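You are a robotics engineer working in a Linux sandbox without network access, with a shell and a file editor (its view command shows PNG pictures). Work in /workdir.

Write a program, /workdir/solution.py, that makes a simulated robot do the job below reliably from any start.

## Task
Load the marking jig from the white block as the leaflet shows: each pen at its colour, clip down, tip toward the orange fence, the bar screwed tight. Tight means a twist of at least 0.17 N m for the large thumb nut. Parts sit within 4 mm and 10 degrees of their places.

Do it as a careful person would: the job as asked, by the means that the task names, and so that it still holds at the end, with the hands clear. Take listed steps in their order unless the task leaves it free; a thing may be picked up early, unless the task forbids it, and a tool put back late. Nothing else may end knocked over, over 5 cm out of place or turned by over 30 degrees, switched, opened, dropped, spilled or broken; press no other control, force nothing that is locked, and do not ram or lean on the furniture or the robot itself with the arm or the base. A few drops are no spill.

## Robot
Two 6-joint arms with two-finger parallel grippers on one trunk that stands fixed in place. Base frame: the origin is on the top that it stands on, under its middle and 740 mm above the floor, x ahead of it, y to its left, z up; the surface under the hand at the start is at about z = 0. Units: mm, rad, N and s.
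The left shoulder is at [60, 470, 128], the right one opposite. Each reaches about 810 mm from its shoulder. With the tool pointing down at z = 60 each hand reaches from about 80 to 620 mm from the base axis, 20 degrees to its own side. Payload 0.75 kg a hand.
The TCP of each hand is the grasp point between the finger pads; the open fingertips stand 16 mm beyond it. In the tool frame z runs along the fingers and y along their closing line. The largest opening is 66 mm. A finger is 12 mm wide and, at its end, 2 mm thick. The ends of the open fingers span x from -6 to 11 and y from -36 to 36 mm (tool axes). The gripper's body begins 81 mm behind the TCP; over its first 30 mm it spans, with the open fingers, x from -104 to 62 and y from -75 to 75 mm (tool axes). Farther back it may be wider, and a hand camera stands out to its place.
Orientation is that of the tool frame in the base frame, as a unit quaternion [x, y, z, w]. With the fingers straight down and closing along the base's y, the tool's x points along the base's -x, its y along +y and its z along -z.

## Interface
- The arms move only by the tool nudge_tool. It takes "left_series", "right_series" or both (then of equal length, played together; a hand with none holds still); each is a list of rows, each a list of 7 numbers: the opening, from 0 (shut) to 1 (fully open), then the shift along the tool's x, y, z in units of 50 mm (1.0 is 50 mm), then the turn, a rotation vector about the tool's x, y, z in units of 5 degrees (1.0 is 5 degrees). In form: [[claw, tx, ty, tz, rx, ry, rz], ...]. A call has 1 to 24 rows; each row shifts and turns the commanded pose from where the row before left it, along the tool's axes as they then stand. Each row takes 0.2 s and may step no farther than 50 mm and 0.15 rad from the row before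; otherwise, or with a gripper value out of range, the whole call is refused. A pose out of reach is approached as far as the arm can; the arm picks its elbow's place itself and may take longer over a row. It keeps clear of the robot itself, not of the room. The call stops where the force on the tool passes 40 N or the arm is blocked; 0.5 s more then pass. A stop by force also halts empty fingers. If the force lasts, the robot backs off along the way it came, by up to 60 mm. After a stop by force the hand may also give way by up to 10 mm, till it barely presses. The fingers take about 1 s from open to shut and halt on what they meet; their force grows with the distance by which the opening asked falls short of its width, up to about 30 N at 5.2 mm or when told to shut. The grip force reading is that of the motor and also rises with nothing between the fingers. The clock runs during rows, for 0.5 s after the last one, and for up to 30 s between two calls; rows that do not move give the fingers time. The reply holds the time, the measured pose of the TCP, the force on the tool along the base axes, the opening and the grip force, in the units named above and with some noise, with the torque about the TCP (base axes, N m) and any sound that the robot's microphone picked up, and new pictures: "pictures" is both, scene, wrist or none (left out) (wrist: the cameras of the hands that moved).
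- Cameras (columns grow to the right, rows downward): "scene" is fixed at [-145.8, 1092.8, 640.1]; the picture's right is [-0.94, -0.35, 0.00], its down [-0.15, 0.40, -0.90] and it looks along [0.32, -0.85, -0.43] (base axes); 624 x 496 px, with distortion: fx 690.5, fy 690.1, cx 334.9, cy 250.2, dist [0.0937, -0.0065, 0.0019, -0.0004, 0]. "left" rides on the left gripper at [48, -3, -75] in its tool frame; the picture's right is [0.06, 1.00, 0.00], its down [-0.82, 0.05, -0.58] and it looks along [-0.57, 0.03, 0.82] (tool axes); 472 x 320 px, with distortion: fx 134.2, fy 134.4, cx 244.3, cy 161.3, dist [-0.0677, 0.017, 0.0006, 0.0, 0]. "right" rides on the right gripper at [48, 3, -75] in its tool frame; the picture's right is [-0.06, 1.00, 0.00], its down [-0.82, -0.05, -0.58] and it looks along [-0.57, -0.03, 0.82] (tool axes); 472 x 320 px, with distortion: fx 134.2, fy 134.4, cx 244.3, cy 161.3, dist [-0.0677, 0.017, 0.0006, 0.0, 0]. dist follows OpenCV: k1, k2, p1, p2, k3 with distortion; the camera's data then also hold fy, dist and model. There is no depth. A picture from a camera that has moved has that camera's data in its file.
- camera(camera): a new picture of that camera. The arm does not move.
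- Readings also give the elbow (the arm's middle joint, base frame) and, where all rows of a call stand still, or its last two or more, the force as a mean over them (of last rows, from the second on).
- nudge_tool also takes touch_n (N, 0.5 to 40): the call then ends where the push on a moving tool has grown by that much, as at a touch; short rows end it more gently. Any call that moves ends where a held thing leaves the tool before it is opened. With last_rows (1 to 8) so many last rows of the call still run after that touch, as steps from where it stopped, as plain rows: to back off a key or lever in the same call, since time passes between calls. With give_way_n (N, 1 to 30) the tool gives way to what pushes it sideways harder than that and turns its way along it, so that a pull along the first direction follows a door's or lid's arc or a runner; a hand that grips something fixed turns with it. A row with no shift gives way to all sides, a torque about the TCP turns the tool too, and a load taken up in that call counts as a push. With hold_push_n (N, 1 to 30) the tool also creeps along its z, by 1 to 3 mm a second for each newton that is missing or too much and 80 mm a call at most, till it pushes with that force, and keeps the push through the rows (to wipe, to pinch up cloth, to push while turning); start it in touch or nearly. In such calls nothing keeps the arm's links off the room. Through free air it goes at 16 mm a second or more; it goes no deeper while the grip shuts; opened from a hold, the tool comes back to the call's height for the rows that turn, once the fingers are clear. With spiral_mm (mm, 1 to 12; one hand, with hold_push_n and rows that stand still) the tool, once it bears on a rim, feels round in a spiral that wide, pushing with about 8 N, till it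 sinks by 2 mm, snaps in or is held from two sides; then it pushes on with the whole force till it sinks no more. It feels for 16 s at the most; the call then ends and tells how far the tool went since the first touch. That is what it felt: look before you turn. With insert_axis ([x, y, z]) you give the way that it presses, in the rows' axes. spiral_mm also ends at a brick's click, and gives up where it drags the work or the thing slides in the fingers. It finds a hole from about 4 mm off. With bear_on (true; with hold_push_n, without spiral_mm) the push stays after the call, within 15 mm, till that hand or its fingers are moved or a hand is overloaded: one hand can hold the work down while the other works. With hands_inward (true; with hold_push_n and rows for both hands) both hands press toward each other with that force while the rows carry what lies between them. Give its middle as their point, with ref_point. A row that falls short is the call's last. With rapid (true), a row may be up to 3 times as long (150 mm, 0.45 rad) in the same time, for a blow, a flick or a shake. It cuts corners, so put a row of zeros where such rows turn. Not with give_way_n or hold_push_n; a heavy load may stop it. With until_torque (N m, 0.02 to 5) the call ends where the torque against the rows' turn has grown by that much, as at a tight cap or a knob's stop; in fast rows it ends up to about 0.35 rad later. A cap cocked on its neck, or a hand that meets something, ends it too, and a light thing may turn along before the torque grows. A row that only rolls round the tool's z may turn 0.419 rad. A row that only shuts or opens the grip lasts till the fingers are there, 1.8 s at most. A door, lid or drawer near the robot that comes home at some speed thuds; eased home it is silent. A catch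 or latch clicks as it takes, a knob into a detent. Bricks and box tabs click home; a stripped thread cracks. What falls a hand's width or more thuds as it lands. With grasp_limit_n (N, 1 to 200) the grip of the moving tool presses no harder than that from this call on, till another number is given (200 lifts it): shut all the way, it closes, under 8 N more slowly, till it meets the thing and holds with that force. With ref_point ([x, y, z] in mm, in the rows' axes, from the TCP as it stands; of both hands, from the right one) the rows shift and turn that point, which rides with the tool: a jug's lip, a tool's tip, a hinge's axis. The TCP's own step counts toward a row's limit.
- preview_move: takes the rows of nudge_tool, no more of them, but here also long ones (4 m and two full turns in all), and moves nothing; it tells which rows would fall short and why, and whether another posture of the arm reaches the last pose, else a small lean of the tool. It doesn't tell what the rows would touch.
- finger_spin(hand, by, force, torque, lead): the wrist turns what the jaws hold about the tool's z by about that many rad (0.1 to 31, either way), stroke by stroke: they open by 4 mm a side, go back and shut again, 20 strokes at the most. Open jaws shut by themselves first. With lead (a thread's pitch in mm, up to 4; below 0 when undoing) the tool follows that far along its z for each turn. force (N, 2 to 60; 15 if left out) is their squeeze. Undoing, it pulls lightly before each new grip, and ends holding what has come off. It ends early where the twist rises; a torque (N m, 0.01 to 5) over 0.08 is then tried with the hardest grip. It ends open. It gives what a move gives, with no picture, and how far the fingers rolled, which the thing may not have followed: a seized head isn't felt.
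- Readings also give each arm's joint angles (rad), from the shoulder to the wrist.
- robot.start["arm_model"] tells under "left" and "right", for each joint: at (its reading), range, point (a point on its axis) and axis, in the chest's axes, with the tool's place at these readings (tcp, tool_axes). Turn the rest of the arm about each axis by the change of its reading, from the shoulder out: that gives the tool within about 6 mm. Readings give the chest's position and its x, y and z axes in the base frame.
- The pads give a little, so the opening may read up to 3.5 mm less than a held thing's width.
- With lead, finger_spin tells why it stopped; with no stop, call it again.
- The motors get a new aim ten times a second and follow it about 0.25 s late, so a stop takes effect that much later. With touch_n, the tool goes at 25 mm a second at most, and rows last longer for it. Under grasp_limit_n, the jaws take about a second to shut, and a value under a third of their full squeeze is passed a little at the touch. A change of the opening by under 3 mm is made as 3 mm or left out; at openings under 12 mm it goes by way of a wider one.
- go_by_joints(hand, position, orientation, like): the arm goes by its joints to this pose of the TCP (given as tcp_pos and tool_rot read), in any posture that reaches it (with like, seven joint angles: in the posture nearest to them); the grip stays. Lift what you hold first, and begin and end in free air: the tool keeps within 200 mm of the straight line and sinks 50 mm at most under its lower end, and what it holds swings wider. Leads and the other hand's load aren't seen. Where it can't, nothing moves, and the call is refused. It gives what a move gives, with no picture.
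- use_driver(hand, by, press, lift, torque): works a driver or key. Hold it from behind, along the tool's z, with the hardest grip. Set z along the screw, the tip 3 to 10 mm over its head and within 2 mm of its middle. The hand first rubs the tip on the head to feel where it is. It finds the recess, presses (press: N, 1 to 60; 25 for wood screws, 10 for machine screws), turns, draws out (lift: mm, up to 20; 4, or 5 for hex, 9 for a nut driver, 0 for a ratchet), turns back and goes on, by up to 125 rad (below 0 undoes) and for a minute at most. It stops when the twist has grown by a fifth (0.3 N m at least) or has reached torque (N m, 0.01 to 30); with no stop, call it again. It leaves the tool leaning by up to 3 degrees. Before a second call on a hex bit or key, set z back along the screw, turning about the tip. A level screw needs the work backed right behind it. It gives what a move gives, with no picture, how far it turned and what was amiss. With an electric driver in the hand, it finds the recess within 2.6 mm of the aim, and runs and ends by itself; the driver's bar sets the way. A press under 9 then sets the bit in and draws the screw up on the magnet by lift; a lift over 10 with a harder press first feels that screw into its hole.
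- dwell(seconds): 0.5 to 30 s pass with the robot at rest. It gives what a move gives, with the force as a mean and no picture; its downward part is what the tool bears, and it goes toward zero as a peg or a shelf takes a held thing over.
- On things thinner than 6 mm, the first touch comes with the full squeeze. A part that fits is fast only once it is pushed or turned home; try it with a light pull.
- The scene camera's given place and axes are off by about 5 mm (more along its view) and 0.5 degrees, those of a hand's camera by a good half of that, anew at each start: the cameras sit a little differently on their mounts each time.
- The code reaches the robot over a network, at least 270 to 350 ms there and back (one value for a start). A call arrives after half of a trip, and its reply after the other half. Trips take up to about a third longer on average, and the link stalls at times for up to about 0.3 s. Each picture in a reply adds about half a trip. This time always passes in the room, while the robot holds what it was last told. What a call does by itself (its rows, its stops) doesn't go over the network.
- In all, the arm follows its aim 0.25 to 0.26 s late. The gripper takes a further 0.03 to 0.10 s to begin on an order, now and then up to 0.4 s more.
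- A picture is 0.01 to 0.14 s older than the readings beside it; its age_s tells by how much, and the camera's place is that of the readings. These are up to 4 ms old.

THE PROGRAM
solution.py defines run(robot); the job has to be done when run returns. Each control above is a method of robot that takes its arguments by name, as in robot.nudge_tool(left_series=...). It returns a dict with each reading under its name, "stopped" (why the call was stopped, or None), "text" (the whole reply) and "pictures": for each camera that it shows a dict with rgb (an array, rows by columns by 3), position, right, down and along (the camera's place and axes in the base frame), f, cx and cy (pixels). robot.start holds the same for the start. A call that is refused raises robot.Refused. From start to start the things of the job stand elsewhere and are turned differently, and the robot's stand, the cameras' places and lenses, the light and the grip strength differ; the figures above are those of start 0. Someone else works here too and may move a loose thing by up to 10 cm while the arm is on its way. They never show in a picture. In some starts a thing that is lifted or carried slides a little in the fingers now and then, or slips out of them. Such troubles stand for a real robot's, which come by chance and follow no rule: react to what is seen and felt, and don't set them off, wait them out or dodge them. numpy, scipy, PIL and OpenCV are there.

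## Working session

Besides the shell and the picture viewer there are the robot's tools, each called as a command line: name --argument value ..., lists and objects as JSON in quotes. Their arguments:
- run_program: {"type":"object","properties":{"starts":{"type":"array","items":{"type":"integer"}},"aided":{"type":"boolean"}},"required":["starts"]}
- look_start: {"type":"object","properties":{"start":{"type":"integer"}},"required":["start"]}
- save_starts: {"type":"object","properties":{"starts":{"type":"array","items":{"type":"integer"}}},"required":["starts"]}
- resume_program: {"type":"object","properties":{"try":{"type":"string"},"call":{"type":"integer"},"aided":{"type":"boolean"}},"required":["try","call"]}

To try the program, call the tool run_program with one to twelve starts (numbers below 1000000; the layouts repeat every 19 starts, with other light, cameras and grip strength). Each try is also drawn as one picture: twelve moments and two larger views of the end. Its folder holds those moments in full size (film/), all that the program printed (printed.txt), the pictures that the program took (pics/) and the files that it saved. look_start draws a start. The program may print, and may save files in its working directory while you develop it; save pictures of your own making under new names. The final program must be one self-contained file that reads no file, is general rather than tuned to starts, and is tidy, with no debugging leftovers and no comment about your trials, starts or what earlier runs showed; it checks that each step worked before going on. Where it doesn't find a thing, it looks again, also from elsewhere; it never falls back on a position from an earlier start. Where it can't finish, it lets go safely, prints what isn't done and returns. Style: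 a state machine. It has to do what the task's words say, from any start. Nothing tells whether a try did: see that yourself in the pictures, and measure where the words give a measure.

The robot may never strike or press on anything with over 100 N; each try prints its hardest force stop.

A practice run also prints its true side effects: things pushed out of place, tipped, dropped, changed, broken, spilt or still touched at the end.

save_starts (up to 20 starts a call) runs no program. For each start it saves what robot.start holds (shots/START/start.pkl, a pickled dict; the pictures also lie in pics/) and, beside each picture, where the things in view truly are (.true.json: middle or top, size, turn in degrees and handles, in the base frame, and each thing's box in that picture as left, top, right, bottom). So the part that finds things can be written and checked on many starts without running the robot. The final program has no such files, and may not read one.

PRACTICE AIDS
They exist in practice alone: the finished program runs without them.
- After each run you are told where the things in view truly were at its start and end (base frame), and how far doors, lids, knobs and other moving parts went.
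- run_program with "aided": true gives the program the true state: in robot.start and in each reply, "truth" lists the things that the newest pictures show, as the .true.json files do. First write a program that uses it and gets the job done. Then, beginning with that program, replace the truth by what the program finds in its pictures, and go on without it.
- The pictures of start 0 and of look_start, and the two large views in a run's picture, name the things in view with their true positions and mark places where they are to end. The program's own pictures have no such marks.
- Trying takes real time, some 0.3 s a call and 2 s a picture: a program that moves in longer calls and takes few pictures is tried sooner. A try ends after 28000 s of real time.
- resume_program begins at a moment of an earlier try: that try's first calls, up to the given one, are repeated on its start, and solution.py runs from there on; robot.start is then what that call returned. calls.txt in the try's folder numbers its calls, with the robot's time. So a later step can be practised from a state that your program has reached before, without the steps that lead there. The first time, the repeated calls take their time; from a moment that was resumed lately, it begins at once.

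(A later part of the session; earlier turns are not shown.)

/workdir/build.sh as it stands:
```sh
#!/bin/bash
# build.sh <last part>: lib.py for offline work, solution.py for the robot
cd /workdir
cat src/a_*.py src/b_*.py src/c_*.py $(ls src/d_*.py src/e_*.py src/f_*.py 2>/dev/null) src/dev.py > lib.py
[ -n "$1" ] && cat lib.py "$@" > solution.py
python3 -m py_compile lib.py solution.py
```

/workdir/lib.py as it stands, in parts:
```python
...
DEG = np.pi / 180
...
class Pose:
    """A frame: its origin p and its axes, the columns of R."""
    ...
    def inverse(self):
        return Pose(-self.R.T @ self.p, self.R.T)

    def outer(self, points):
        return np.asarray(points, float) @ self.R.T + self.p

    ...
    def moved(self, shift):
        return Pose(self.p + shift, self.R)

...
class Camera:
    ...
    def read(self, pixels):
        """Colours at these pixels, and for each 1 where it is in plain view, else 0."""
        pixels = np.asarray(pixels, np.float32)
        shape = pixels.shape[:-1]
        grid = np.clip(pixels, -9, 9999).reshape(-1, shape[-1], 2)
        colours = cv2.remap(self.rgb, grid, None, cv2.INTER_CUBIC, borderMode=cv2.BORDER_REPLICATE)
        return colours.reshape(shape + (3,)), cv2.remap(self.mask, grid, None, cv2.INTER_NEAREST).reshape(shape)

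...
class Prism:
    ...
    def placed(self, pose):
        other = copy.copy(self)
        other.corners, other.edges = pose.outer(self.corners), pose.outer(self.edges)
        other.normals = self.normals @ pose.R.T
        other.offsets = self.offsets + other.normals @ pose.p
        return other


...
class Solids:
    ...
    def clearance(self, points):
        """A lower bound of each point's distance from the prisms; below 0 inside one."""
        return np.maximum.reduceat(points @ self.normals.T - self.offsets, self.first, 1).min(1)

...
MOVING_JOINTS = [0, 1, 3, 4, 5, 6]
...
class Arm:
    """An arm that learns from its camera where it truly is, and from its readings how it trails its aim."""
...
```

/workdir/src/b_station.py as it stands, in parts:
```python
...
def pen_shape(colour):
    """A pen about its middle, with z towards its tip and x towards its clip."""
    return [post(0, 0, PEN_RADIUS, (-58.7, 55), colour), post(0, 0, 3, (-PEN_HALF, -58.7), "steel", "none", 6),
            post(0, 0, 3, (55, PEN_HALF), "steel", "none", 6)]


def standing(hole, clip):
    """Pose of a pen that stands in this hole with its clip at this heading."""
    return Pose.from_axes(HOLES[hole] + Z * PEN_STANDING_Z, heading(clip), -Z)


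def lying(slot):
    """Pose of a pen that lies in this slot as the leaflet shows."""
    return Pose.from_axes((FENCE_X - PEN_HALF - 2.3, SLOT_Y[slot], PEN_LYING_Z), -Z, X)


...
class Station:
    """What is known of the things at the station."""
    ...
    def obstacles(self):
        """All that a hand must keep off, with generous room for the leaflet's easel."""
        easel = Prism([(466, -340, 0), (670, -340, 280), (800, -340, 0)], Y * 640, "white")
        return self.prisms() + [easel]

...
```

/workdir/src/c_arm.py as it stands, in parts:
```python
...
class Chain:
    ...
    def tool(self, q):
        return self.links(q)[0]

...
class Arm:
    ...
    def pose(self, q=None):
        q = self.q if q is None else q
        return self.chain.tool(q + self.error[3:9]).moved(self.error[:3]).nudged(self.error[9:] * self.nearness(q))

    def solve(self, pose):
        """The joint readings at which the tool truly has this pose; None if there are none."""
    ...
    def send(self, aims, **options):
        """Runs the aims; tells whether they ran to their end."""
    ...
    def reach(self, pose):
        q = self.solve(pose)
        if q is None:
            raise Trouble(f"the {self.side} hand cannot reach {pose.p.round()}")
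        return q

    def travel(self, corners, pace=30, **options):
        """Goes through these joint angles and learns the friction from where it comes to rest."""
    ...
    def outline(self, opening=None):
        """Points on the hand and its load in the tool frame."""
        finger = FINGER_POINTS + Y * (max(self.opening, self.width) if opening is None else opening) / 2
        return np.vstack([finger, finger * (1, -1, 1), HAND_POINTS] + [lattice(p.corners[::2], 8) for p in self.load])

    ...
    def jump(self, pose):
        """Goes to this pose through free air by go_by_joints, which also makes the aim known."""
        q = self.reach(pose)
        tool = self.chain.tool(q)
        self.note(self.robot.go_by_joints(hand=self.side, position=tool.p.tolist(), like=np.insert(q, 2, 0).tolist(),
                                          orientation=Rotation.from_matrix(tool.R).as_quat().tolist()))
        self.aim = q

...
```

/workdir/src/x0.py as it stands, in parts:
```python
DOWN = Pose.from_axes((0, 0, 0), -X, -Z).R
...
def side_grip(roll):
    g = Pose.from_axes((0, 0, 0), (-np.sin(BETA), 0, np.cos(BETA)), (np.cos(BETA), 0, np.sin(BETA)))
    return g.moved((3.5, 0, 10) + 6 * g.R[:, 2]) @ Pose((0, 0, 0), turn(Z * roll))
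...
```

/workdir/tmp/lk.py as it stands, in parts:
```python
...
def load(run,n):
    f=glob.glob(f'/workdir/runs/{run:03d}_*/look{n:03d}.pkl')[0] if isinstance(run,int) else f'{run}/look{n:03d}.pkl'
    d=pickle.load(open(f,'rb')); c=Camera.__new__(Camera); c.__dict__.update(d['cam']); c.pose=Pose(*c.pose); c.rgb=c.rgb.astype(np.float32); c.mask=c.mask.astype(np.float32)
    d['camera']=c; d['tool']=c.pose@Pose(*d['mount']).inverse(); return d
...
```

```bash
cd /workdir && cut -c1-230 runs/009_start18/printed.txt | sed 's/stopped in row/SR/g; s/ (right hand): the torque grew by the amount asked; the commanded pose is now the measured one//g'; tail -12 runs/008_start3/printed.txt | head -0; grep -E "^==|truth|wanted" runs/008_start5/printed.txt | tail -12
```

```text
start 89.6 [347.1, -149.1, 70.4] q6 0.887 w 23.1 32.9 F [0.8, 2.3, 1.9] T [-0.12, 0.16, 0.0] None [([347.0, -147.0, 62.0], 108.0, 1, [54.0, 69.0])] 
roll 92.2 [349.0, -146.9, 69.1] q6 2.787 w 23.1 33.0 F [3.5, 6.0, 0.2] T [-0.04, 0.05, 0.02] None [([347.0, -147.0, 60.0], -1.0, 0, [53.0, 68.0])] 
open 94.1 [349.1, -147.7, 69.0] q6 2.794 w 36.3 0.1 F [0.8, 0.3, 1.6] T [0.12, -0.12, 0.0] None  
back 97.7 [349.3, -150.1, 67.3] q6 -2.78 w 36.3 0.0 F [-0.3, -0.1, 0.8] T [0.08, -0.08, 0.01] None  
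shut 99.8 [347.7, -149.0, 67.1] q6 -2.794 w 24.6 8.1 F [-2.3, -0.8, 2.4] T [0.15, -0.06, 0.01] None  
roll 104.3 [348.7, -147.3, 67.1] q6 2.782 w 23.7 9.1 F [2.6, 3.7, -0.5] T [0.07, 0.04, 0.04] None [([347.0, -147.0, 60.0], 58.0, 0, [52.0, 67.0])] 
open 106.0 [349.0, -148.5, 67.0] q6 2.794 w 35.7 0.0 F [0.7, 1.0, 1.2] T [0.14, -0.13, 0.01] None  
back 109.7 [348.3, -150.4, 66.6] q6 -2.777 w 35.7 0.1 F [0.3, 0.4, 0.6] T [-0.05, 0.12, 0.04] None  
shut 111.6 [347.5, -149.3, 66.5] q6 -2.787 w 24.3 8.5 F [1.0, 1.5, 3.1] T [-0.08, 0.14, 0.01] None  
roll 115.7 [348.5, -148.8, 66.0] q6 2.784 w 24.3 8.7 F [2.3, 2.7, 1.0] T [0.11, -0.12, 0.07] None [([347.0, -147.0, 59.0], 98.0, 0, [51.0, 66.0])] 
open 117.5 [347.9, -149.6, 65.9] q6 2.798 w 36.3 0.1 F [0.1, 0.6, 0.1] T [0.09, -0.06, 0.01] None  
back 121.2 [348.2, -150.0, 65.6] q6 -2.786 w 36.3 0.1 F [-1.2, -1.8, 0.6] T [0.09, -0.03, -0.01] None  
shut 123.0 [347.4, -149.3, 65.6] q6 -2.801 w 24.3 8.3 F [-4.0, -2.0, -0.1] T [0.17, 0.01, -0.02] None  
roll 126.9 [348.4, -149.3, 65.4] q6 2.786 w 23.7 9.1 F [0.5, 0.7, 1.7] T [0.12, -0.07, 0.03] None [([347.0, -147.0, 58.0], 147.0, 0, [50.0, 65.0])] 
open 128.8 [348.2, -150.0, 65.3] q6 2.794 w 35.7 0.1 F [-1.4, -1.7, 0.2] T [0.18, -0.1, -0.01] None  
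back 132.4 [348.1, -149.9, 65.2] q6 -2.786 w 35.7 0.0 F [0.9, 2.1, 1.5] T [-0.17, 0.1, 0.04] None  
shut 134.3 [347.1, -149.3, 65.1] q6 -2.794 w 24.3 7.9 F [1.8, 2.9, 2.6] T [-0.12, 0.12, 0.01] None  
roll 138.4 [348.4, -149.0, 65.1] q6 2.786 w 23.7 9.0 F [1.3, 1.5, 1.8] T [0.03, -0.03, 0.02] None [([347.0, -147.0, 57.0], -154.0, 0, [50.0, 65.0])] 
open 140.2 [347.9, -150.4, 65.1] q6 2.794 w 35.7 0.0 F [-0.1, -2.0, -1.0] T [0.22, -0.1, 0.03] None  
back 143.9 [348.0, -150.0, 65.1] q6 -2.782 w 35.7 0.1 F [1.4, 2.1, 0.7] T [-0.13, 0.09, 0.02] None  
shut 145.8 [347.6, -149.1, 65.1] q6 -2.791 w 24.3 8.3 F [2.0, 3.2, 3.5] T [-0.18, 0.13, 0.0] None  
roll 149.5 [348.5, -148.8, 65.1] q6 2.78 w 24.3 8.4 F [3.5, 3.4, 0.9] T [-0.09, 0.16, 0.02] None [([347.0, -147.0, 56.0], -113.0, 0, [49.0, 64.0])] 
open 151.4 [348.4, -149.4, 65.0] q6 2.798 w 36.3 0.1 F [-2.0, -2.5, -0.8] T [0.19, -0.1, 0.01] None  
back 155.0 [348.2, -149.9, 64.7] q6 -2.787 w 36.3 0.1 F [0.3, -0.5, -0.7] T [0.11, -0.06, -0.03] None  
shut 157.1 [347.3, -149.2, 64.7] q6 -2.798 w 24.3 9.2 F [2.3, 4.9, 5.8] T [-0.16, 0.09, -0.03] None  
roll 161.2 [348.3, -149.1, 64.9] q6 2.78 w 24.0 7.3 F [-0.2, 1.2, 0.9] T [0.11, -0.15, 0.05] None [([347.0, -147.0, 55.0], -63.0, 0, [48.0, 63.0])] 
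open 163.2 [347.5, -150.6, 64.8] q6 2.796 w 36.0 0.0 F [1.8, 3.2, 1.2] T [-0.15, 0.12, 0.01] None  
back 166.9 [348.4, -150.6, 64.8] q6 -2.787 w 36.0 0.1 F [0.9, 2.6, 1.6] T [-0.14, 0.05, 0.02] None  
shut 168.9 [347.1, -149.2, 64.4] q6 -2.798 w 24.3 8.8 F [1.2, 3.9, 3.1] T [-0.15, 0.11, 0.01] None  
roll 173.6 [340.7, -140.4, 64.8] q6 1.676 w 19.8 6.4 F [-3.1, 0.6, 1.6] T [0.14, -0.11, 0.0] SR 12 [([347.0, -147.0, 55.0], 
open 175.5 [341.1, -141.9, 64.7] q6 1.663 w 36.3 0.1 F [-0.4, 0.7, -0.1] T [0.02, 0.04, -0.01] None  
back 177.5 [343.1, -145.4, 63.7] q6 -0.49 w 36.6 0.0 F [0.4, 0.1, 0.7] T [-0.16, 0.1, 0.01] None  
shut 178.8 [348.7, -147.9, 64.4] q6 -0.501 w 23.4 33.4 F [2.5, -5.3, -0.5] T [0.24, -0.15, 0.06] None  
tight 0.1 180.6 [348.8, -147.9, 64.4] q6 -0.407 w 23.4 32.7 F [-3.5, -3.5, 0.5] T [0.14, -0.21, -0.12] SR 3 [([347.0, -147.0
open 182.8 [348.8, -147.8, 64.5] q6 -0.408 w 36.3 0.1 F [-2.0, -3.2, 0.0] T [0.17, -0.13, 0.02] None  
back 183.8 [349.0, -147.8, 64.6] q6 -0.501 w 36.3 0.1 F [-0.8, -0.3, 0.4] T [0.03, 0.03, -0.01] None  
shut 185.3 [348.7, -147.6, 64.7] q6 -0.504 w 23.4 33.4 F [0.5, -0.2, 0.8] T [0.05, 0.21, -0.07] None  
tight 0.15 186.7 [348.7, -148.2, 64.7] q6 -0.452 w 23.1 32.5 F [-3.0, -3.3, 0.2] T [0.15, -0.13, -0.25] SR 3 [([347.0, -147.
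open 188.9 [348.7, -148.2, 64.9] q6 -0.459 w 36.3 0.0 F [-2.6, -3.6, -0.8] T [0.12, -0.13, 0.03] None  
back 190.2 [348.8, -147.8, 65.0] q6 -0.51 w 36.3 0.0 F [-1.6, -3.2, -0.5] T [0.06, -0.02, -0.08] None  
shut 191.5 [348.7, -147.7, 65.1] q6 -0.515 w 23.4 32.8 F [-3.9, -3.7, -0.5] T [0.18, -0.32, -0.03] None  
tight 0.2 193.2 [348.7, -148.1, 65.1] q6 -0.422 w 23.1 33.2 F [-0.5, -1.8, 0.1] T [0.25, -0.1, -0.08] SR 3 [([347.0, -147.0,
open 195.0 [348.7, -148.1, 65.2] q6 -0.428 w 36.3 0.1 F [-2.6, -2.5, -1.1] T [0.16, -0.09, -0.07] None  
back 196.2 [348.9, -148.2, 65.4] q6 -0.497 w 36.3 0.0 F [-0.6, -1.1, -0.2] T [0.05, 0.01, -0.04] None  
shut 197.6 [348.6, -148.0, 65.4] q6 -0.501 w 23.4 33.0 F [-2.6, -2.8, -0.1] T [0.14, 0.03, -0.05] None  
tight 0.3 200.0 [348.6, -148.3, 65.3] q6 -0.328 w 23.1 32.7 F [-0.3, -0.8, -0.3] T [0.14, -0.17, -0.18] SR 5 [([347.0, -147.
open 201.8 [348.7, -148.3, 65.4] q6 -0.335 w 36.3 0.1 F [-1.1, -2.8, -1.2] T [0.11, -0.05, -0.04] None  
up 202.9 [348.0, -148.8, 96.1] q6 -0.335 w 36.3 0.1 F [0.1, -1.4, -3.7] T [0.12, -0.09, -0.03] None [([347.0, -147.0, 55.0], 87.0, 0, [47.0, 62.0])] 
== load 0 off -10
      truth {'centre': [254.0, 284.0, 76.0], 'yaw': -101.0, 'tilt': 1, 'foot_top_z': [6.0, 146.0]}
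      truth {'centre': [262.0, 168.0, 38.0], 'yaw': -91.0, 'tilt': 90, 'foot_top_z': [29.0, 48.0]}
      truth {'centre': [260.0, 166.0, 28.0], 'yaw': -92.0, 'tilt': 90, 'foot_top_z': [18.0, 37.0]}
      truth {'centre': [260.0, 167.0, 27.0], 'yaw': -90.0, 'tilt': 90, 'foot_top_z': [18.0, 35.0]}
== load 1 off 10
      truth {'centre': [337.0, 283.0, 76.0], 'yaw': -80.0, 'tilt': 0, 'foot_top_z': [6.0, 146.0]}
      truth {'centre': [261.0, 141.0, 37.0], 'yaw': 89.0, 'tilt': 90, 'foot_top_z': [27.0, 46.0]}
      truth {'centre': [262.0, 141.0, 27.0], 'yaw': 88.0, 'tilt': 90, 'foot_top_z': [18.0, 37.0]}
      truth {'centre': [262.0, 141.0, 27.0], 'yaw': 90.0, 'tilt': 90, 'foot_top_z': [18.0, 35.0]}
== load 2 off 15
      truth {'centre': [212.0, 326.0, 76.0], 'yaw': 106.0, 'tilt': 2, 'foot_top_z': [6.0, 146.0]}
```

```bash
cd /workdir && cat > tmp/t6.py <<'E'
import sys; sys.path.insert(0,'/workdir/tmp')
from lk import *
exec(open('src/x0.py').read().split('def truth')[0])
class R: pass
r=R(); r.start=pickle.load(open(f'shots/3/start.pkl','rb'))
S=Station(); S.stock=dict(enumerate(['red','blue','black','blue','green','blue','green','grey','red','grey']))
for h in (1,3,5): del S.stock[h]
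L=Arm(r,'left',S); L.opening=0; L.width=11
G=side_grip(0); grasp=standing(5,270*DEG)@G.inverse()
L.load=[p.placed(G) for p in pen_shape('blue')]
P=L.outline(); print(len(P)); O=L.obstacles()
for up in (0,100,220):
  a=L.solve(grasp.moved(Z*(55+up))); b=L.solve((lying(2)@G.inverse()).moved(Z*(30+up))); print(a,b)
  for q in np.linspace(a,b,10):
    W=L.pose(q).outer(P); c=O.clearance(W); print(L.pose(q).p, c.min().round(), P[c.argmin()], W[c.argmin()])
for s in range(19):
    st=pickle.load(open(f'shots/{s}/start.pkl','rb'))
    print(s, *[(st[k+'_tcp_pos'], np.delete(st[k+'_joint angles'],2)) for k in ('left','right')])
E
python3 tmp/t6.py
```

```text
663
[ 0.05 -0.3   2.55  1.18  1.21 -2.16] [ 1.24  0.38  1.7  -0.61  0.97 -1.57]
[261.   285.91 145.03] 13.0 [70.12 -2.78 46.61] [258.22 280.61  61.  ]
[251.44 277.54 123.06] -9.0 [67.71  0.   50.78] [250.71 282.04  38.55]
[248.29 272.4  102.77] -14.0 [53.43  0.   45.52] [250.16 283.83  33.54]
[252.32 266.74  85.16] -16.0 [48.22  4.69 39.39] [265.36 284.33  26.69]
[262.77 256.71  71.05] -22.0 [40.88 -0.67 36.94] [277.2  278.25  22.43]
[277.35 238.96  61.04] -24.0 [34.89 -4.02 32.14] [295.8  261.93  23.64]
[292.57 211.1   55.48] -24.0 [34.89 -4.02 32.14] [320.15 233.36  23.69]
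[304.1  172.15  54.46] -3.0 [ -8.33 -75.   -72.  ] [259.2  232.88 126.4 ]
[307.34 122.71  57.81] 5.0 [70.12  2.78 46.61] [388.34 135.09  38.24]
[297.97  65.    65.11] 18.0 [53.43  0.   45.52] [367.   65.   52.4]
[ 0.05 -0.49  2.32  1.07  1.4  -1.77] [ 1.24  0.26  1.53 -0.53  1.22 -1.75]
[261.   285.91 245.03] 31.0 [57.78  5.02 37.99] [266.02 281.9  176.  ]
[260.5  276.55 224.06] 29.0 [54.88  5.02 43.01] [267.26 277.87 154.49]
[263.66 267.8  204.97] 21.0 [57.78  5.02 37.99] [277.25 284.28 139.02]
[270.63 257.35 188.51] 5.0 [57.78  5.02 37.99] [292.81 280.86 127.18]
[280.65 242.87 175.26] -2.0 [57.78 -5.02 37.99] [305.28 276.38 119.78]
[292.09 222.36 165.61] 12.0 [70.12 -2.78 46.61] [338.78 262.1  107.84]
[302.56 194.38 159.82] 1.0 [54.88 -5.02 43.01] [348.6  224.86 116.94]
[309.13 158.38 157.93] 44.0 [57.78 -5.02 37.99] [367.41 184.26 130.72]
[308.62 114.75 159.79] 70.0 [-25. -75. -72.] [247.35 181.6  216.46]
[297.97  65.   165.11] 88.0 [-25. -75. -72.] [240.32 140.   214.96]
[ 0.05 -0.51  1.93  1.05  1.6  -1.41] [ 1.24  0.25  1.13 -0.49  1.57 -1.95]
[261.   285.91 365.03] 135.0 [67.71  0.   50.78] [261.   275.78 281.  ]
[268.43 274.64 345.55] 115.0 [67.71  0.   50.78] [274.26 278.02 261.18]
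[277.28 262.21 327.62] 100.0 [67.71  0.   50.78] [291.94 277.16 245.62]
[287.27 247.33 311.92] 89.0 [67.71  0.   50.78] [313.09 270.97 234.86]
[297.58 228.8  298.98] 83.0 [67.71  0.   50.78] [335.96 257.57 229.25]
[306.92 205.66 289.21] 83.0 [67.71  0.   50.78] [358.16 235.63 228.88]
[313.61 177.38 282.9 ] 88.0 [67.71  0.   50.78] [376.85 204.58 233.67]
[315.68 143.97 280.15] 97.0 [67.71  0.   50.78] [388.98 164.79 243.3 ]
[311.11 106.08 280.95] 111.0 [67.71  0.   50.78] [391.57 117.52 257.29]
[297.97  65.   285.11] 145.0 [-11.56 -17.72 -12.89] [281.52  82.72 290.49]
0 ([308.1, 409.3, 355.8], array([ 0.24, -0.25,  1.4 , -0.  ,  2.  ,  0.24])) ([395.9, -469.7, 205.0], array([ 0.  , -0.07,  1.73,  0.  ,  1.49, -0.  ]))
1 ([321.2, 369.1, 333.8], array([ 0.37, -0.2 ,  1.43, -0.  ,  1.92,  0.37])) ([351.4, -46.2, 234.0], array([0.97, 0.71, 0.46, 0.  , 1.99, 0.96]))
2 ([313.2, 396.5, 353.3], array([ 0.28, -0.23,  1.39,  0.  ,  1.99,  0.28])) ([396.3, -470.3, 205.2], array([ 0.  , -0.07,  1.73, -0.  ,  1.49,  0.  ]))
3 ([301.8, 335.7, 301.7], array([ 0.51, -0.24,  1.58, -0.  ,  1.81,  0.51])) ([395.9, -469.8, 205.0], array([ 0.  , -0.07,  1.73,  0.  ,  1.49, -0.  ]))
4 ([390.1, 405.9, 266.3], array([ 0.19, -0.07,  1.52,  0.  ,  1.7 ,  0.19])) ([395.8, -469.5, 205.4], array([ 0.  , -0.07,  1.73,  0.  ,  1.49,  0.  ]))
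5 ([367.6, 468.4, 323.1], array([ 0.01, -0.12,  1.39, -0.  ,  1.89,  0.  ])) ([396.0, -469.8, 205.5], array([ 0.  , -0.07,  1.73, -0.  ,  1.49,  0.  ]))
6 ([268.7, 320.6, 355.9], array([ 0.62, -0.25,  1.4 ,  0.  ,  2.  ,  0.62])) ([288.8, -20.4, 233.6], array([1.1 , 0.62, 0.62, 0.  , 1.92, 1.1 ]))
7 ([331.2, 335.0, 297.1], array([ 0.46, -0.16,  1.52, -0.  ,  1.79,  0.46])) ([396.1, -470.5, 205.1], array([-0.  , -0.07,  1.73,  0.  ,  1.49, -0.  ]))
8 ([297.3, 295.0, 341.0], array([ 0.64, -0.14,  1.35,  0.  ,  1.94,  0.63])) ([289.6, -14.2, 233.5], array([1.1 , 0.67, 0.53, 0.  , 1.96, 1.1 ]))
9 ([380.7, 430.0, 283.0], array([ 0.13, -0.1 ,  1.5 , -0.  ,  1.75,  0.12])) ([288.9, -26.6, 234.3], array([1.09, 0.58, 0.69, 0.  , 1.88, 1.09]))
10 ([295.7, 441.7, 321.3], array([ 0.12, -0.35,  1.61,  0.  ,  1.89,  0.12])) ([395.6, -470.0, 204.9], array([ 0.  , -0.07,  1.73, -0.  ,  1.49, -0.  ]))
11 ([370.7, 305.5, 269.1], array([ 0.49, -0.01,  1.45, -0.  ,  1.72,  0.49])) ([395.7, -469.5, 205.4], array([ 0.  , -0.07,  1.73,  0.  ,  1.49, -0.01]))
12 ([330.3, 434.0, 277.4], array([ 0.13, -0.27,  1.69, -0.  ,  1.73,  0.13])) ([396.3, -469.8, 205.7], array([ 0.  , -0.07,  1.73, -0.  ,  1.49,  0.  ]))
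13 ([275.2, 315.9, 362.5], array([ 0.62, -0.21,  1.34, -0.  ,  2.02,  0.62])) ([289.3, -24.0, 259.1], array([1.1 , 0.7 , 0.38, 0.  , 2.07, 1.09]))
14 ([286.2, 306.2, 317.4], array([ 0.63, -0.22,  1.51,  0.  ,  1.86,  0.63])) ([289.6, -10.4, 233.6], array([1.11, 0.71, 0.46, 0.  , 1.99, 1.1 ]))
15 ([327.7, 368.6, 282.4], array([ 0.36, -0.22,  1.63, -0.  ,  1.74,  0.36])) ([396.0, -469.7, 204.6], array([ 0.  , -0.07,  1.73,  0.  ,  1.49,  0.  ]))
16 ([310.2, 281.9, 307.8], array([ 0.65, -0.12,  1.44, -0.  ,  1.83,  0.65])) ([289.5, -18.2, 234.8], array([1.1 , 0.64, 0.58, 0.  , 1.93, 1.1 ]))
17 ([322.3, 267.5, 266.9], array([ 0.66, -0.08,  1.54, -0.  ,  1.69,  0.66])) ([395.9, -470.1, 205.3], array([ 0.  , -0.07,  1.73, -0.  ,  1.49, -0.  ]))
18 ([272.6, 317.8, 363.7], array([ 0.62, -0.22,  1.35, -0.  ,  2.02,  0.62])) ([395.8, -470.3, 204.6], array([ 0.  , -0.07,  1.73, -0.  ,  1.49,  0.  ]))
```

```bash
cd /workdir && cat tmp/lag.py | head -20; python3 - <<'E'
import sys; sys.path.insert(0,'/workdir/tmp')
from lk import *
def moves(run):
    out=[]
    with open(run+'/moves.pkl','rb') as f:
        while True:
            try: out.append(pickle.load(f))
            except EOFError: return out
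np.set_printoptions(precision=1,suppress=True,linewidth=220,formatter={'float':lambda x:f'{x:6.1f}'})
for run in ('runs/008_start18','runs/008_start5'):
    M=moves(run); last={}
    for m in M:
        p=last.get(m['side']); last[m['side']]=m
        if p is None or (run[-1]=='5' and m['t']<255): continue
        da=(m['aims'][-1]-p['aims'][-1])*1000; dq=(m['q']-p['q'])*1000
        print(m['side'][0],f"{m['t']:5.0f} n={len(m['aims']):2d}",'da',np.clip(da,-999,999)[:5],'dq',np.clip(dq,-999,999)[:5],'lag',((m['aims'][-1]-m['q'])*1000)[:5], m['w'])
E
```

```text
import sys; sys.path.insert(0,'/workdir/tmp')
from lk import *
import kin
def moves(run):
    M=[]
    with open(run+'/moves.pkl','rb') as f:
        while True:
            try: M.append(pickle.load(f))
            except EOFError: return M
if __name__=='__main__':
  for run in sys.argv[1:]:
    M=[m for m in moves(run) if m['side']=='left' and len(m['aims'])>3 and np.allclose(m['aims'][-1],m['aims'][-2])]
    print(run,len(M))
    for j in range(6):
        rows=[];y=[]
        for m in M:
            d=m['aims'][-1][j]-m['aims'][max(-6,-len(m['aims']))][j]
            if abs(d)<0.012: continue
            g=kin.grav('left',m['q'])[j]; s=np.sign(d)
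            rows.append([s,s*abs(g),g]);y.append(1000*(m['aims'][-1][j]-m['q'][j]))
r    15 n= 6 da [ -44.5 -197.3  377.7  -16.1 -174.8] dq [ -30.9 -175.8  359.7  -17.9 -165.4] lag [  -3.8  -24.1    2.3   -0.2   -5.8] 66.0
l    20 n=21 da [-120.0  426.0  222.7  445.4 -988.7] dq [-115.2  432.0  204.1  443.0 -980.5] lag [  -0.1   -3.5   -4.4    2.3   -6.5] 36.0
l    23 n= 8 da [  11.2   37.5   46.6   37.9  -70.3] dq [   7.2   39.6   46.0   39.0  -73.2] lag [   3.9   -5.6   -3.9    1.1   -3.6] 36.0
l    25 n= 2 da [   0.3  -49.7  -15.0    0.0    0.0] dq [   3.7   -0.9   -7.7   -1.7   -0.1] lag [   0.4  -54.4  -11.2    2.9   -3.4] 36.0
l    26 n= 2 da [  -5.3   -2.4    0.0    0.0    8.7] dq [  -1.1   -2.9   -6.4   -2.4    9.0] lag [  -3.8  -54.0   -4.8    5.2   -3.6] 36.0
l    28 n= 2 da [   0.0    0.0    0.0    0.0    0.0] dq [  -0.4   -1.8    0.0   -2.9    0.0] lag [  -3.4  -52.1   -4.8    8.1   -3.6] 19.5
l    32 n=11 da [   0.1  -56.5 -104.9  -53.9  146.4] dq [  -2.3  -48.0  -94.4  -46.0  138.1] lag [  -1.0  -60.6  -15.3    0.2    4.7] 19.5
l    35 n=11 da [ 173.6 -278.5  502.9   -2.7 -261.9] dq [ 168.2 -281.6  479.4   -4.8 -240.8] lag [   4.4  -57.5    8.2    2.3  -16.4] 19.5
l    38 n= 6 da [   0.2   62.3   23.3   21.7  -39.0] dq [   2.8   13.1   22.1   18.8  -44.4] lag [   1.8   -8.2    9.4    5.2  -11.1] 19.5
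l    39 n= 2 da [  -5.4  -43.9    1.4    0.0    0.0] dq [   0.3   -1.7   11.2    7.0  -13.9] lag [  -3.9  -50.4   -0.3   -1.8    2.9] 19.5
l    40 n= 2 da [  -0.9   -3.7  -14.9    0.0    4.9] dq [  -4.0   -1.2   -8.9   -3.0   10.8] lag [  -0.8  -52.9   -6.4    1.2   -3.1] 19.5
l    42 n= 2 da [   5.7   -1.9   13.3    0.0    8.1] dq [  -0.5   -5.6    9.6    4.8    1.5] lag [   5.3  -49.2   -2.7   -3.6    3.5] 19.5
l    43 n= 2 da [   0.8    0.0  -16.2    0.0  -14.5] dq [   2.8   -1.1   -2.4   -8.8   -3.4] lag [   3.3  -48.1  -16.5    5.1   -7.6] 19.5
l    44 n= 2 da [   0.4   48.8   -1.1    0.0    0.0] dq [   1.0    5.1   -1.1    3.7  -11.6] lag [   2.7   -4.4  -16.5    1.5    4.0] 19.5
l    46 n= 2 da [  -5.4  -46.7   23.0    0.0    5.7] dq [   0.5   -1.6    8.6    9.2   -4.0] lag [  -3.2  -49.5   -2.1   -7.7   13.7] 19.5
l    49 n=10 da [  -1.3   90.6   32.4   38.4  -76.5] dq [  -2.2   35.7   32.8   43.0  -64.1] lag [  -2.3    5.3   -2.4  -12.3    1.4] 19.5
l    51 n= 2 da [   0.0    0.0    0.0    0.0    0.0] dq [  -2.9   12.3    0.1   -7.0    3.0] lag [   0.6   -7.0   -2.6   -5.3   -1.7] 30.3
l    53 n= 7 da [  -0.0 -108.8  -77.3  -58.7  126.1] dq [   0.2  -71.1  -66.1  -68.0  124.0] lag [   0.4  -44.6  -13.8    4.0    0.4] 30.3
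l    59 n=21 da [-181.2 -711.9  163.5 -426.2  967.3] dq [-178.2 -734.8  156.5 -419.2  961.6] lag [  -2.7  -21.7   -6.8   -3.1    6.0] 30.3
r    62 n= 8 da [ 255.6  315.5 -383.3    6.0   85.2] dq [ 248.7  292.8 -366.8    7.4   76.2] lag [   3.0   -1.4  -14.1   -1.6    3.1] 66.0
r    66 n=11 da [ 247.1 -125.9  850.6   -6.6 -747.2] dq [ 248.9 -102.9  838.0   -7.6 -741.0] lag [   1.2  -24.5   -1.5   -0.5   -3.0] 45.0
r    70 n=10 da [  -7.9  110.6   57.0    0.5 -145.1] dq [  -1.9   92.5   48.6   -0.9 -140.0] lag [  -4.8   -6.4    6.9    0.9   -8.1] 45.0
r    72 n= 2 da [   0.0    0.0    0.0    0.0    0.0] dq [  -2.2   -0.2    5.3    6.9   -8.7] lag [  -2.6   -6.2    1.6   -6.0    0.6] 23.1
r    76 n=10 da [  -0.3 -201.9 -163.7   -2.1  333.3] dq [  -2.4 -179.8 -148.1   -6.7  327.8] lag [  -0.5  -28.3  -14.0   -1.5    6.1] 23.1
r    80 n=14 da [-272.8  436.6 -535.5    0.6  123.7] dq [-269.6  409.7 -531.1    0.7  121.0] lag [  -3.7   -1.4  -18.4   -1.6    8.8] 23.1
r    84 n= 9 da [  -1.1   31.5   52.7   10.1  -73.9] dq [  -2.1   35.6   37.6    6.0  -65.9] lag [  -2.7   -5.6   -3.3    2.6    0.8] 23.1
r    85 n= 2 da [   6.7  -37.4  -15.0    0.0    6.8] dq [   2.3   -1.4   -1.6    0.1    3.0] lag [   1.7  -41.7  -16.7    2.4    4.6] 23.1
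r    86 n= 2 da [  -5.9   -1.9   -1.7    0.0    1.4] dq [  -1.5   -0.8   -5.8    0.2    6.8] lag [  -2.6  -42.9  -12.5    2.2   -0.7] 23.1
r    89 n= 7 da [   0.5   52.9   29.5   -1.1  -32.9] dq [   0.2   15.6   13.7    5.1  -24.0] lag [  -2.3   -5.6    3.3   -3.9   -9.6] 23.1
r   163 n= 7 da [ -10.2  -66.1 -111.6   -3.6  166.7] dq [  -8.6  -45.7  -95.3    3.2  144.4] lag [  -3.9  -25.9  -12.9  -10.7   12.8] 45.3
l   263 n=24 da [  69.8 -568.8   47.2  -72.9 -389.8] dq [  67.7 -578.2   35.5  -75.0 -378.5] lag [   1.9  -26.2    4.4   -5.2   -7.0] 10.9
l   268 n=24 da [  98.5 -113.0  282.9 -111.0 -547.7] dq [  97.6 -111.8  279.0 -105.7 -541.1] lag [   2.9  -27.4    8.4  -10.5  -13.6] 10.9
l   273 n=16 da [  36.8  448.7   86.2  -40.3 -198.7] dq [  39.1  419.0  105.4  -46.9 -212.8] lag [   0.5    2.3  -10.8   -3.9    0.5] 10.9
l   276 n= 7 da [   0.2   36.0   35.9  -39.1  -54.5] dq [   1.3   36.4   23.7  -37.5  -45.2] lag [  -0.6    2.0    1.4   -5.5   -8.8] 10.9
l   277 n= 2 da [  -3.3    1.7  -11.7    0.0    0.0] dq [  -1.0    1.0    0.3   -6.6   -4.5] lag [  -2.9    2.7  -10.5    1.1   -4.2] 10.9
l   280 n= 7 da [   7.0   28.7   24.6  -29.2  -31.0] dq [   5.6   23.5   14.5  -31.3  -34.2] lag [  -1.5    7.9   -0.5    3.2   -1.0] 10.9
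l   283 n= 2 da [   0.0    0.0    0.0    0.0    0.0] dq [  -1.0    2.0    1.4    8.4   -2.1] lag [  -0.5    6.0   -1.9   -5.2    1.0] 17.7
l   285 n= 6 da [  -5.0 -123.5  -60.5   90.4  117.8] dq [  -5.0  -92.0  -49.5   87.9  113.8] lag [  -0.5  -25.5  -12.9   -2.7    5.1] 17.7
l   292 n=24 da [-155.8  255.7 -332.4   47.7  517.6] dq [-153.9  227.0 -333.4   46.9  519.8] lag [  -2.4    3.1  -11.9   -1.9    2.9] 25.8
l   298 n=24 da [-162.6  242.9 -355.8   45.2  548.7] dq [-159.4  246.7 -355.7   39.9  541.3] lag [  -5.6   -0.7  -12.0    3.4   10.2] 25.8
l   300 n= 4 da [  -9.2   88.6  -26.9    2.6   31.4] dq [ -12.0   88.0  -28.2    4.9   36.9] lag [  -2.7   -0.1  -10.7    1.1    4.8] 25.8
l   303 n= 8 da [ -39.6  -81.5  158.6  -11.1 -115.2] dq [ -38.1  -41.7  145.4   -7.9 -107.9] lag [  -4.2  -39.9    2.5   -2.1   -2.5] 25.8
l   304 n= 2 da [   0.0    0.0    0.0    0.0    0.0] dq [  -0.1   -3.6    2.3    0.1   -4.1] lag [  -4.1  -36.3    0.2   -2.3    1.6] 10.9
l   308 n= 9 da [   0.3  -90.9  -62.1  -31.2  119.8] dq [  -1.6  -85.7  -56.3  -30.0  117.3] lag [  -2.3  -41.5   -5.6   -3.5    4.0] 10.9
l   315 n=24 da [ 114.0 -417.0  -42.3  -16.5 -320.5] dq [ 109.2 -455.8  -54.3  -14.4 -309.4] lag [   2.5   -2.7    6.4   -5.6   -7.1] 10.9
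l   321 n=24 da [ 177.9   84.2  379.0  -27.7 -504.2] dq [ 178.3   80.6  382.3  -27.7 -503.6] lag [   2.1    0.9    3.1   -5.6   -7.7] 10.9
l   325 n=15 da [  98.2   46.5  209.3  -15.3 -278.4] dq [  99.8   45.1  212.9  -16.7 -280.3] lag [   0.5    2.4   -0.5   -4.1   -5.9] 10.9
l   328 n= 7 da [  -1.2   34.2   21.7  -32.7  -50.5] dq [   0.1   33.3   20.7  -27.0  -48.3] lag [  -0.9    3.3    0.4   -9.8   -8.1] 10.9
l   329 n= 2 da [  -4.4    0.0  -12.2   -1.1    0.0] dq [  -1.5    1.8    0.4   -5.1   -5.6] lag [  -3.8    1.6  -12.2   -5.8   -2.5] 10.9
l   332 n= 6 da [   7.4   28.3   24.6  -24.9  -30.6] dq [   1.5   19.4   14.6  -30.7  -28.0] lag [   2.2   10.5   -2.3   -0.1   -5.1] 10.9
l   334 n= 2 da [   0.0    0.0    0.0    0.0    0.0] dq [   1.4    8.4    0.5   -2.5   -0.4] lag [   0.8    2.0   -2.8    2.5   -4.7] 17.7
l   336 n= 6 da [  -5.2 -122.4  -56.7   77.7  111.2] dq [  -1.6  -91.8  -44.8   75.5  105.1] lag [  -2.8  -28.6  -14.7    4.7    1.4] 17.7
l   346 n=24 da [-999.0 -999.0  590.7  999.0  512.5] dq [-999.0 -999.0  565.6  999.0  508.3] lag [ -12.2  -10.2   10.4   15.1    5.6] 25.8
l   349 n=11 da [ -72.1  753.0   68.4    0.0    0.0] dq [ -77.5  731.0   81.9    6.6    4.8] lag [  -6.8   11.8   -3.1    8.5    0.8] 25.8
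l   353 n= 8 da [ 187.3   31.8   72.5  139.8 -161.9] dq [ 176.5   39.0   59.6  136.0 -151.6] lag [   3.9    4.6    9.7   12.3   -9.4] 25.8
l   354 n= 2 da [   0.0    0.0    0.0    0.0    0.0] dq [   3.7   -0.3    2.9    3.6   -5.2] lag [   0.3    4.8    6.8    8.7   -4.3] 10.9
l   358 n= 9 da [  -0.6 -240.2 -111.3  -67.4  174.2] dq [   2.1 -219.9 -101.6  -68.2  165.9] lag [  -2.5  -15.5   -2.8    9.6    4.0] 10.9
```

```bash
cd /workdir && cat > src/x5.py <<'E'
def run(robot):
    S = Station(); L = Arm(robot, "left", S)
    L.jump(L.pose().moved(Z * 20))
    L.travel([L.reach(Pose((340, 147, 230), DOWN))])
    def show(tag, r):
        print(tag, r["t"], ((np.array(r["left_joint angles"])[MOVING_JOINTS] - L.aim) * 1000).round(), np.array(r["left_tcp_pos"]) - L.chain.tool(L.aim).p, np.array(r["left_tcp_pos"]) - L.chain.tool(np.array(r["left_joint angles"])[MOVING_JOINTS]).p, r["left_ft_force"], r["left_torque"])
    for k in range(10): show("dwell", robot.dwell(seconds=0.5))
    for k in range(3): show("cam", robot.camera(camera="left"))
    for k in range(10): L.send([L.aim]); show("zero", L.reply)
    for j in (0, 2, 3, 4):
        for k in range(10):
            L.send([L.aim + np.eye(6)[j] * 0.004 * (1 if k < 5 else -1)]); show(f"j{j}", L.reply)
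E
./build.sh src/x0.py src/x5.py
```

```text
(no output)
```

run_program --starts '[3]' --aided true

```text
start 3: the program crashed; ended at 19 s after 13 calls; force stops 0; side effects: none; picture: runs/010_start3/film.png
truly, at the start (base frame, mm): thick pen middle [301.0, 231.0, 76.0], turned 8.0 degrees; thick pen middle [259.0, 280.0, 76.0], turned -14.0 degrees; thick pen middle [385.0, 230.0, 76.0], turned 20.0 degrees; thick pen middle [385.0, 279.0, 76.0], turned 0.0 degrees; thick pen middle [259.0, 231.0, 76.0], turned -6.0 degrees; thick pen middle [301.0, 279.0, 76.0], turned 12.0 degrees; thick pen middle [427.0, 232.0, 76.0], turned -18.0 degrees; thick pen middle [343.0, 231.0, 76.0], turned 5.0 degrees; thick pen middle [427.0, 278.0, 76.0], turned 16.0 degrees; thick pen middle [343.0, 279.0, 76.0], turned -9.0 degrees; clamp bar middle [460.0, 0.0, 22.0], turned -90.0 degrees; large thumb nut middle [310.0, -217.0, 16.0], turned -152.0 degrees; large thumb nut middle [111.0, -116.0, 8.0], turned 168.0 degrees; pen grip middle [405.0, -445.0, 33.0], turned -70.0 degrees; ink refill middle [404.0, -386.0, 52.0], turned -90.0 degrees; pen grip middle [355.0, -445.0, 33.0], turned -90.0 degrees
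truly, at the end (base frame, mm): thick pen middle [301.0, 231.0, 76.0], turned 8.0 degrees; thick pen middle [259.0, 280.0, 76.0], turned -14.0 degrees; thick pen middle [385.0, 230.0, 76.0], turned 20.0 degrees; thick pen middle [385.0, 279.0, 76.0], turned 0.0 degrees; thick pen middle [259.0, 231.0, 76.0], turned -6.0 degrees; thick pen middle [301.0, 279.0, 76.0], turned 12.0 degrees; thick pen middle [427.0, 232.0, 76.0], turned -18.0 degrees; thick pen middle [343.0, 231.0, 76.0], turned 5.0 degrees; thick pen middle [427.0, 278.0, 76.0], turned 16.0 degrees; thick pen middle [343.0, 279.0, 76.0], turned -9.0 degrees; clamp bar middle [460.0, 0.0, 22.0], turned -90.0 degrees; large thumb nut middle [310.0, -217.0, 16.0], turned -152.0 degrees; large thumb nut middle [111.0, -116.0, 8.0], turned 168.0 degrees; pen grip middle [405.0, -445.0, 33.0], turned -70.0 degrees; ink refill middle [404.0, -386.0, 52.0], turned -90.0 degrees; pen grip middle [355.0, -445.0, 33.0], turned -90.0 degrees
dwell 5.5 [-2.  4. 15. -2.  2. -3.] [-1.04  2.48 -5.83] [-0.25 -0.56  0.36] [-4.8, 6.3, -2.2] [0.12, 0.15, -0.01]
dwell 6.9 [-0.  4. 13. -2.  0. -3.] [-0.84  2.18 -5.63] [ 0.1   0.27 -0.03] [-3.7, 5.1, -2.3] [0.14, 0.13, -0.04]
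dwell 8.2 [-0.  4. 13. -2.  0. -3.] [-0.74  2.08 -5.43] [0.2  0.17 0.17] [-3.5, 4.6, -2.8] [0.08, 0.09, 0.0]
dwell 9.6 [-0.  4. 11. -2.  0. -3.] [-0.64  1.88 -5.43] [ 0.07  0.24 -0.43] [-2.7, 2.9, -1.5] [0.16, 0.1, -0.01]
dwell 11.0 [-0.  6. 11. -2.  0. -3.] [-0.64  1.68 -5.43] [-0.06  0.19  0.42] [-2.2, 3.2, -0.3] [0.11, 0.07, -0.03]
dwell 12.3 [-0.  6. 11. -2.  0. -3.] [-0.54  1.58 -5.43] [0.04 0.09 0.42] [-2.2, 2.8, -1.4] [0.09, 0.06, -0.01]
dwell 13.7 [-0.  6. 11. -2.  0. -3.] [-0.44  1.38 -5.43] [ 0.14 -0.11  0.42] [-1.3, 2.5, -1.0] [0.06, 0.08, 0.03]
dwell 15.1 [-0.  6. 10. -2.  0. -3.] [-0.34  1.28 -5.53] [ 0.13 -0.07  0.02] [-1.9, 3.3, -0.3] [0.07, 0.06, 0.0]
dwell 16.5 [-0.  6. 10. -2.  0. -3.] [-0.34  1.18 -5.53] [ 0.13 -0.17  0.02] [-2.5, 2.1, -0.4] [0.06, 0.09, 0.02]
dwell 17.8 [-0.  7. 10. -2. -2. -3.] [-0.34  1.08 -5.63] [-0.2   0.11  0.35] [-1.5, 2.8, 0.5] [0.1, 0.06, 0.0]
Traceback (most recent call last):
  File "solution.py", line 935, in run
    for k in range(3): show("cam", robot.camera(camera="left"))
                       ~~~~^^^^^^^^^^^^^^^^^^^^^^^^^^^^^^^^^^^^
  File "solution.py", line 933, in show
    print(tag, r["t"], ((np.array(r["left_joint angles"])[MOVING_JOINTS] - L.aim) * 1000).round(), np.array(r["left_tcp_pos"]) - L.chain.tool(L.aim).p, np.array(r["left_tcp_pos"]) - L.chain.tool(np.array(r["left_joint angles"])[MOVING_JOINTS]).p, r["left_ft_force"], r["left_torque"])
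               ~^^^^^
KeyError: 't'
```

```bash
cd /workdir && cat runs/010_start3/printed.txt
```

```text
dwell 5.5 [-2.  4. 15. -2.  2. -3.] [-1.04  2.48 -5.83] [-0.25 -0.56  0.36] [-4.8, 6.3, -2.2] [0.12, 0.15, -0.01]
dwell 6.9 [-0.  4. 13. -2.  0. -3.] [-0.84  2.18 -5.63] [ 0.1   0.27 -0.03] [-3.7, 5.1, -2.3] [0.14, 0.13, -0.04]
dwell 8.2 [-0.  4. 13. -2.  0. -3.] [-0.74  2.08 -5.43] [0.2  0.17 0.17] [-3.5, 4.6, -2.8] [0.08, 0.09, 0.0]
dwell 9.6 [-0.  4. 11. -2.  0. -3.] [-0.64  1.88 -5.43] [ 0.07  0.24 -0.43] [-2.7, 2.9, -1.5] [0.16, 0.1, -0.01]
dwell 11.0 [-0.  6. 11. -2.  0. -3.] [-0.64  1.68 -5.43] [-0.06  0.19  0.42] [-2.2, 3.2, -0.3] [0.11, 0.07, -0.03]
dwell 12.3 [-0.  6. 11. -2.  0. -3.] [-0.54  1.58 -5.43] [0.04 0.09 0.42] [-2.2, 2.8, -1.4] [0.09, 0.06, -0.01]
dwell 13.7 [-0.  6. 11. -2.  0. -3.] [-0.44  1.38 -5.43] [ 0.14 -0.11  0.42] [-1.3, 2.5, -1.0] [0.06, 0.08, 0.03]
dwell 15.1 [-0.  6. 10. -2.  0. -3.] [-0.34  1.28 -5.53] [ 0.13 -0.07  0.02] [-1.9, 3.3, -0.3] [0.07, 0.06, 0.0]
dwell 16.5 [-0.  6. 10. -2.  0. -3.] [-0.34  1.18 -5.53] [ 0.13 -0.17  0.02] [-2.5, 2.1, -0.4] [0.06, 0.09, 0.02]
dwell 17.8 [-0.  7. 10. -2. -2. -3.] [-0.34  1.08 -5.63] [-0.2   0.11  0.35] [-1.5, 2.8, 0.5] [0.1, 0.06, 0.0]
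Traceback (most recent call last):
  File "solution.py", line 935, in run
    for k in range(3): show("cam", robot.camera(camera="left"))
                       ~~~~^^^^^^^^^^^^^^^^^^^^^^^^^^^^^^^^^^^^
  File "solution.py", line 933, in show
    print(tag, r["t"], ((np.array(r["left_joint angles"])[MOVING_JOINTS] - L.aim) * 1000).round(), np.array(r["left_tcp_pos"]) - L.chain.tool(L.aim).p, np.array(r["left_tcp_pos"]) - L.chain.tool(np.array(r["left_joint angles"])[MOVING_JOINTS]).p, r["left_ft_force"], r["left_torque"])
               ~^^^^^
KeyError: 't'
```

```bash
cd /workdir && sed -i 's/    for k in range(3): show("cam".*/    print(robot.camera(camera="left")["text"])/; s/range(10): show("dwell"/range(2): show("dwell"/' src/x5.py && ./build.sh src/x0.py src/x5.py
```

```text
(no output)
```

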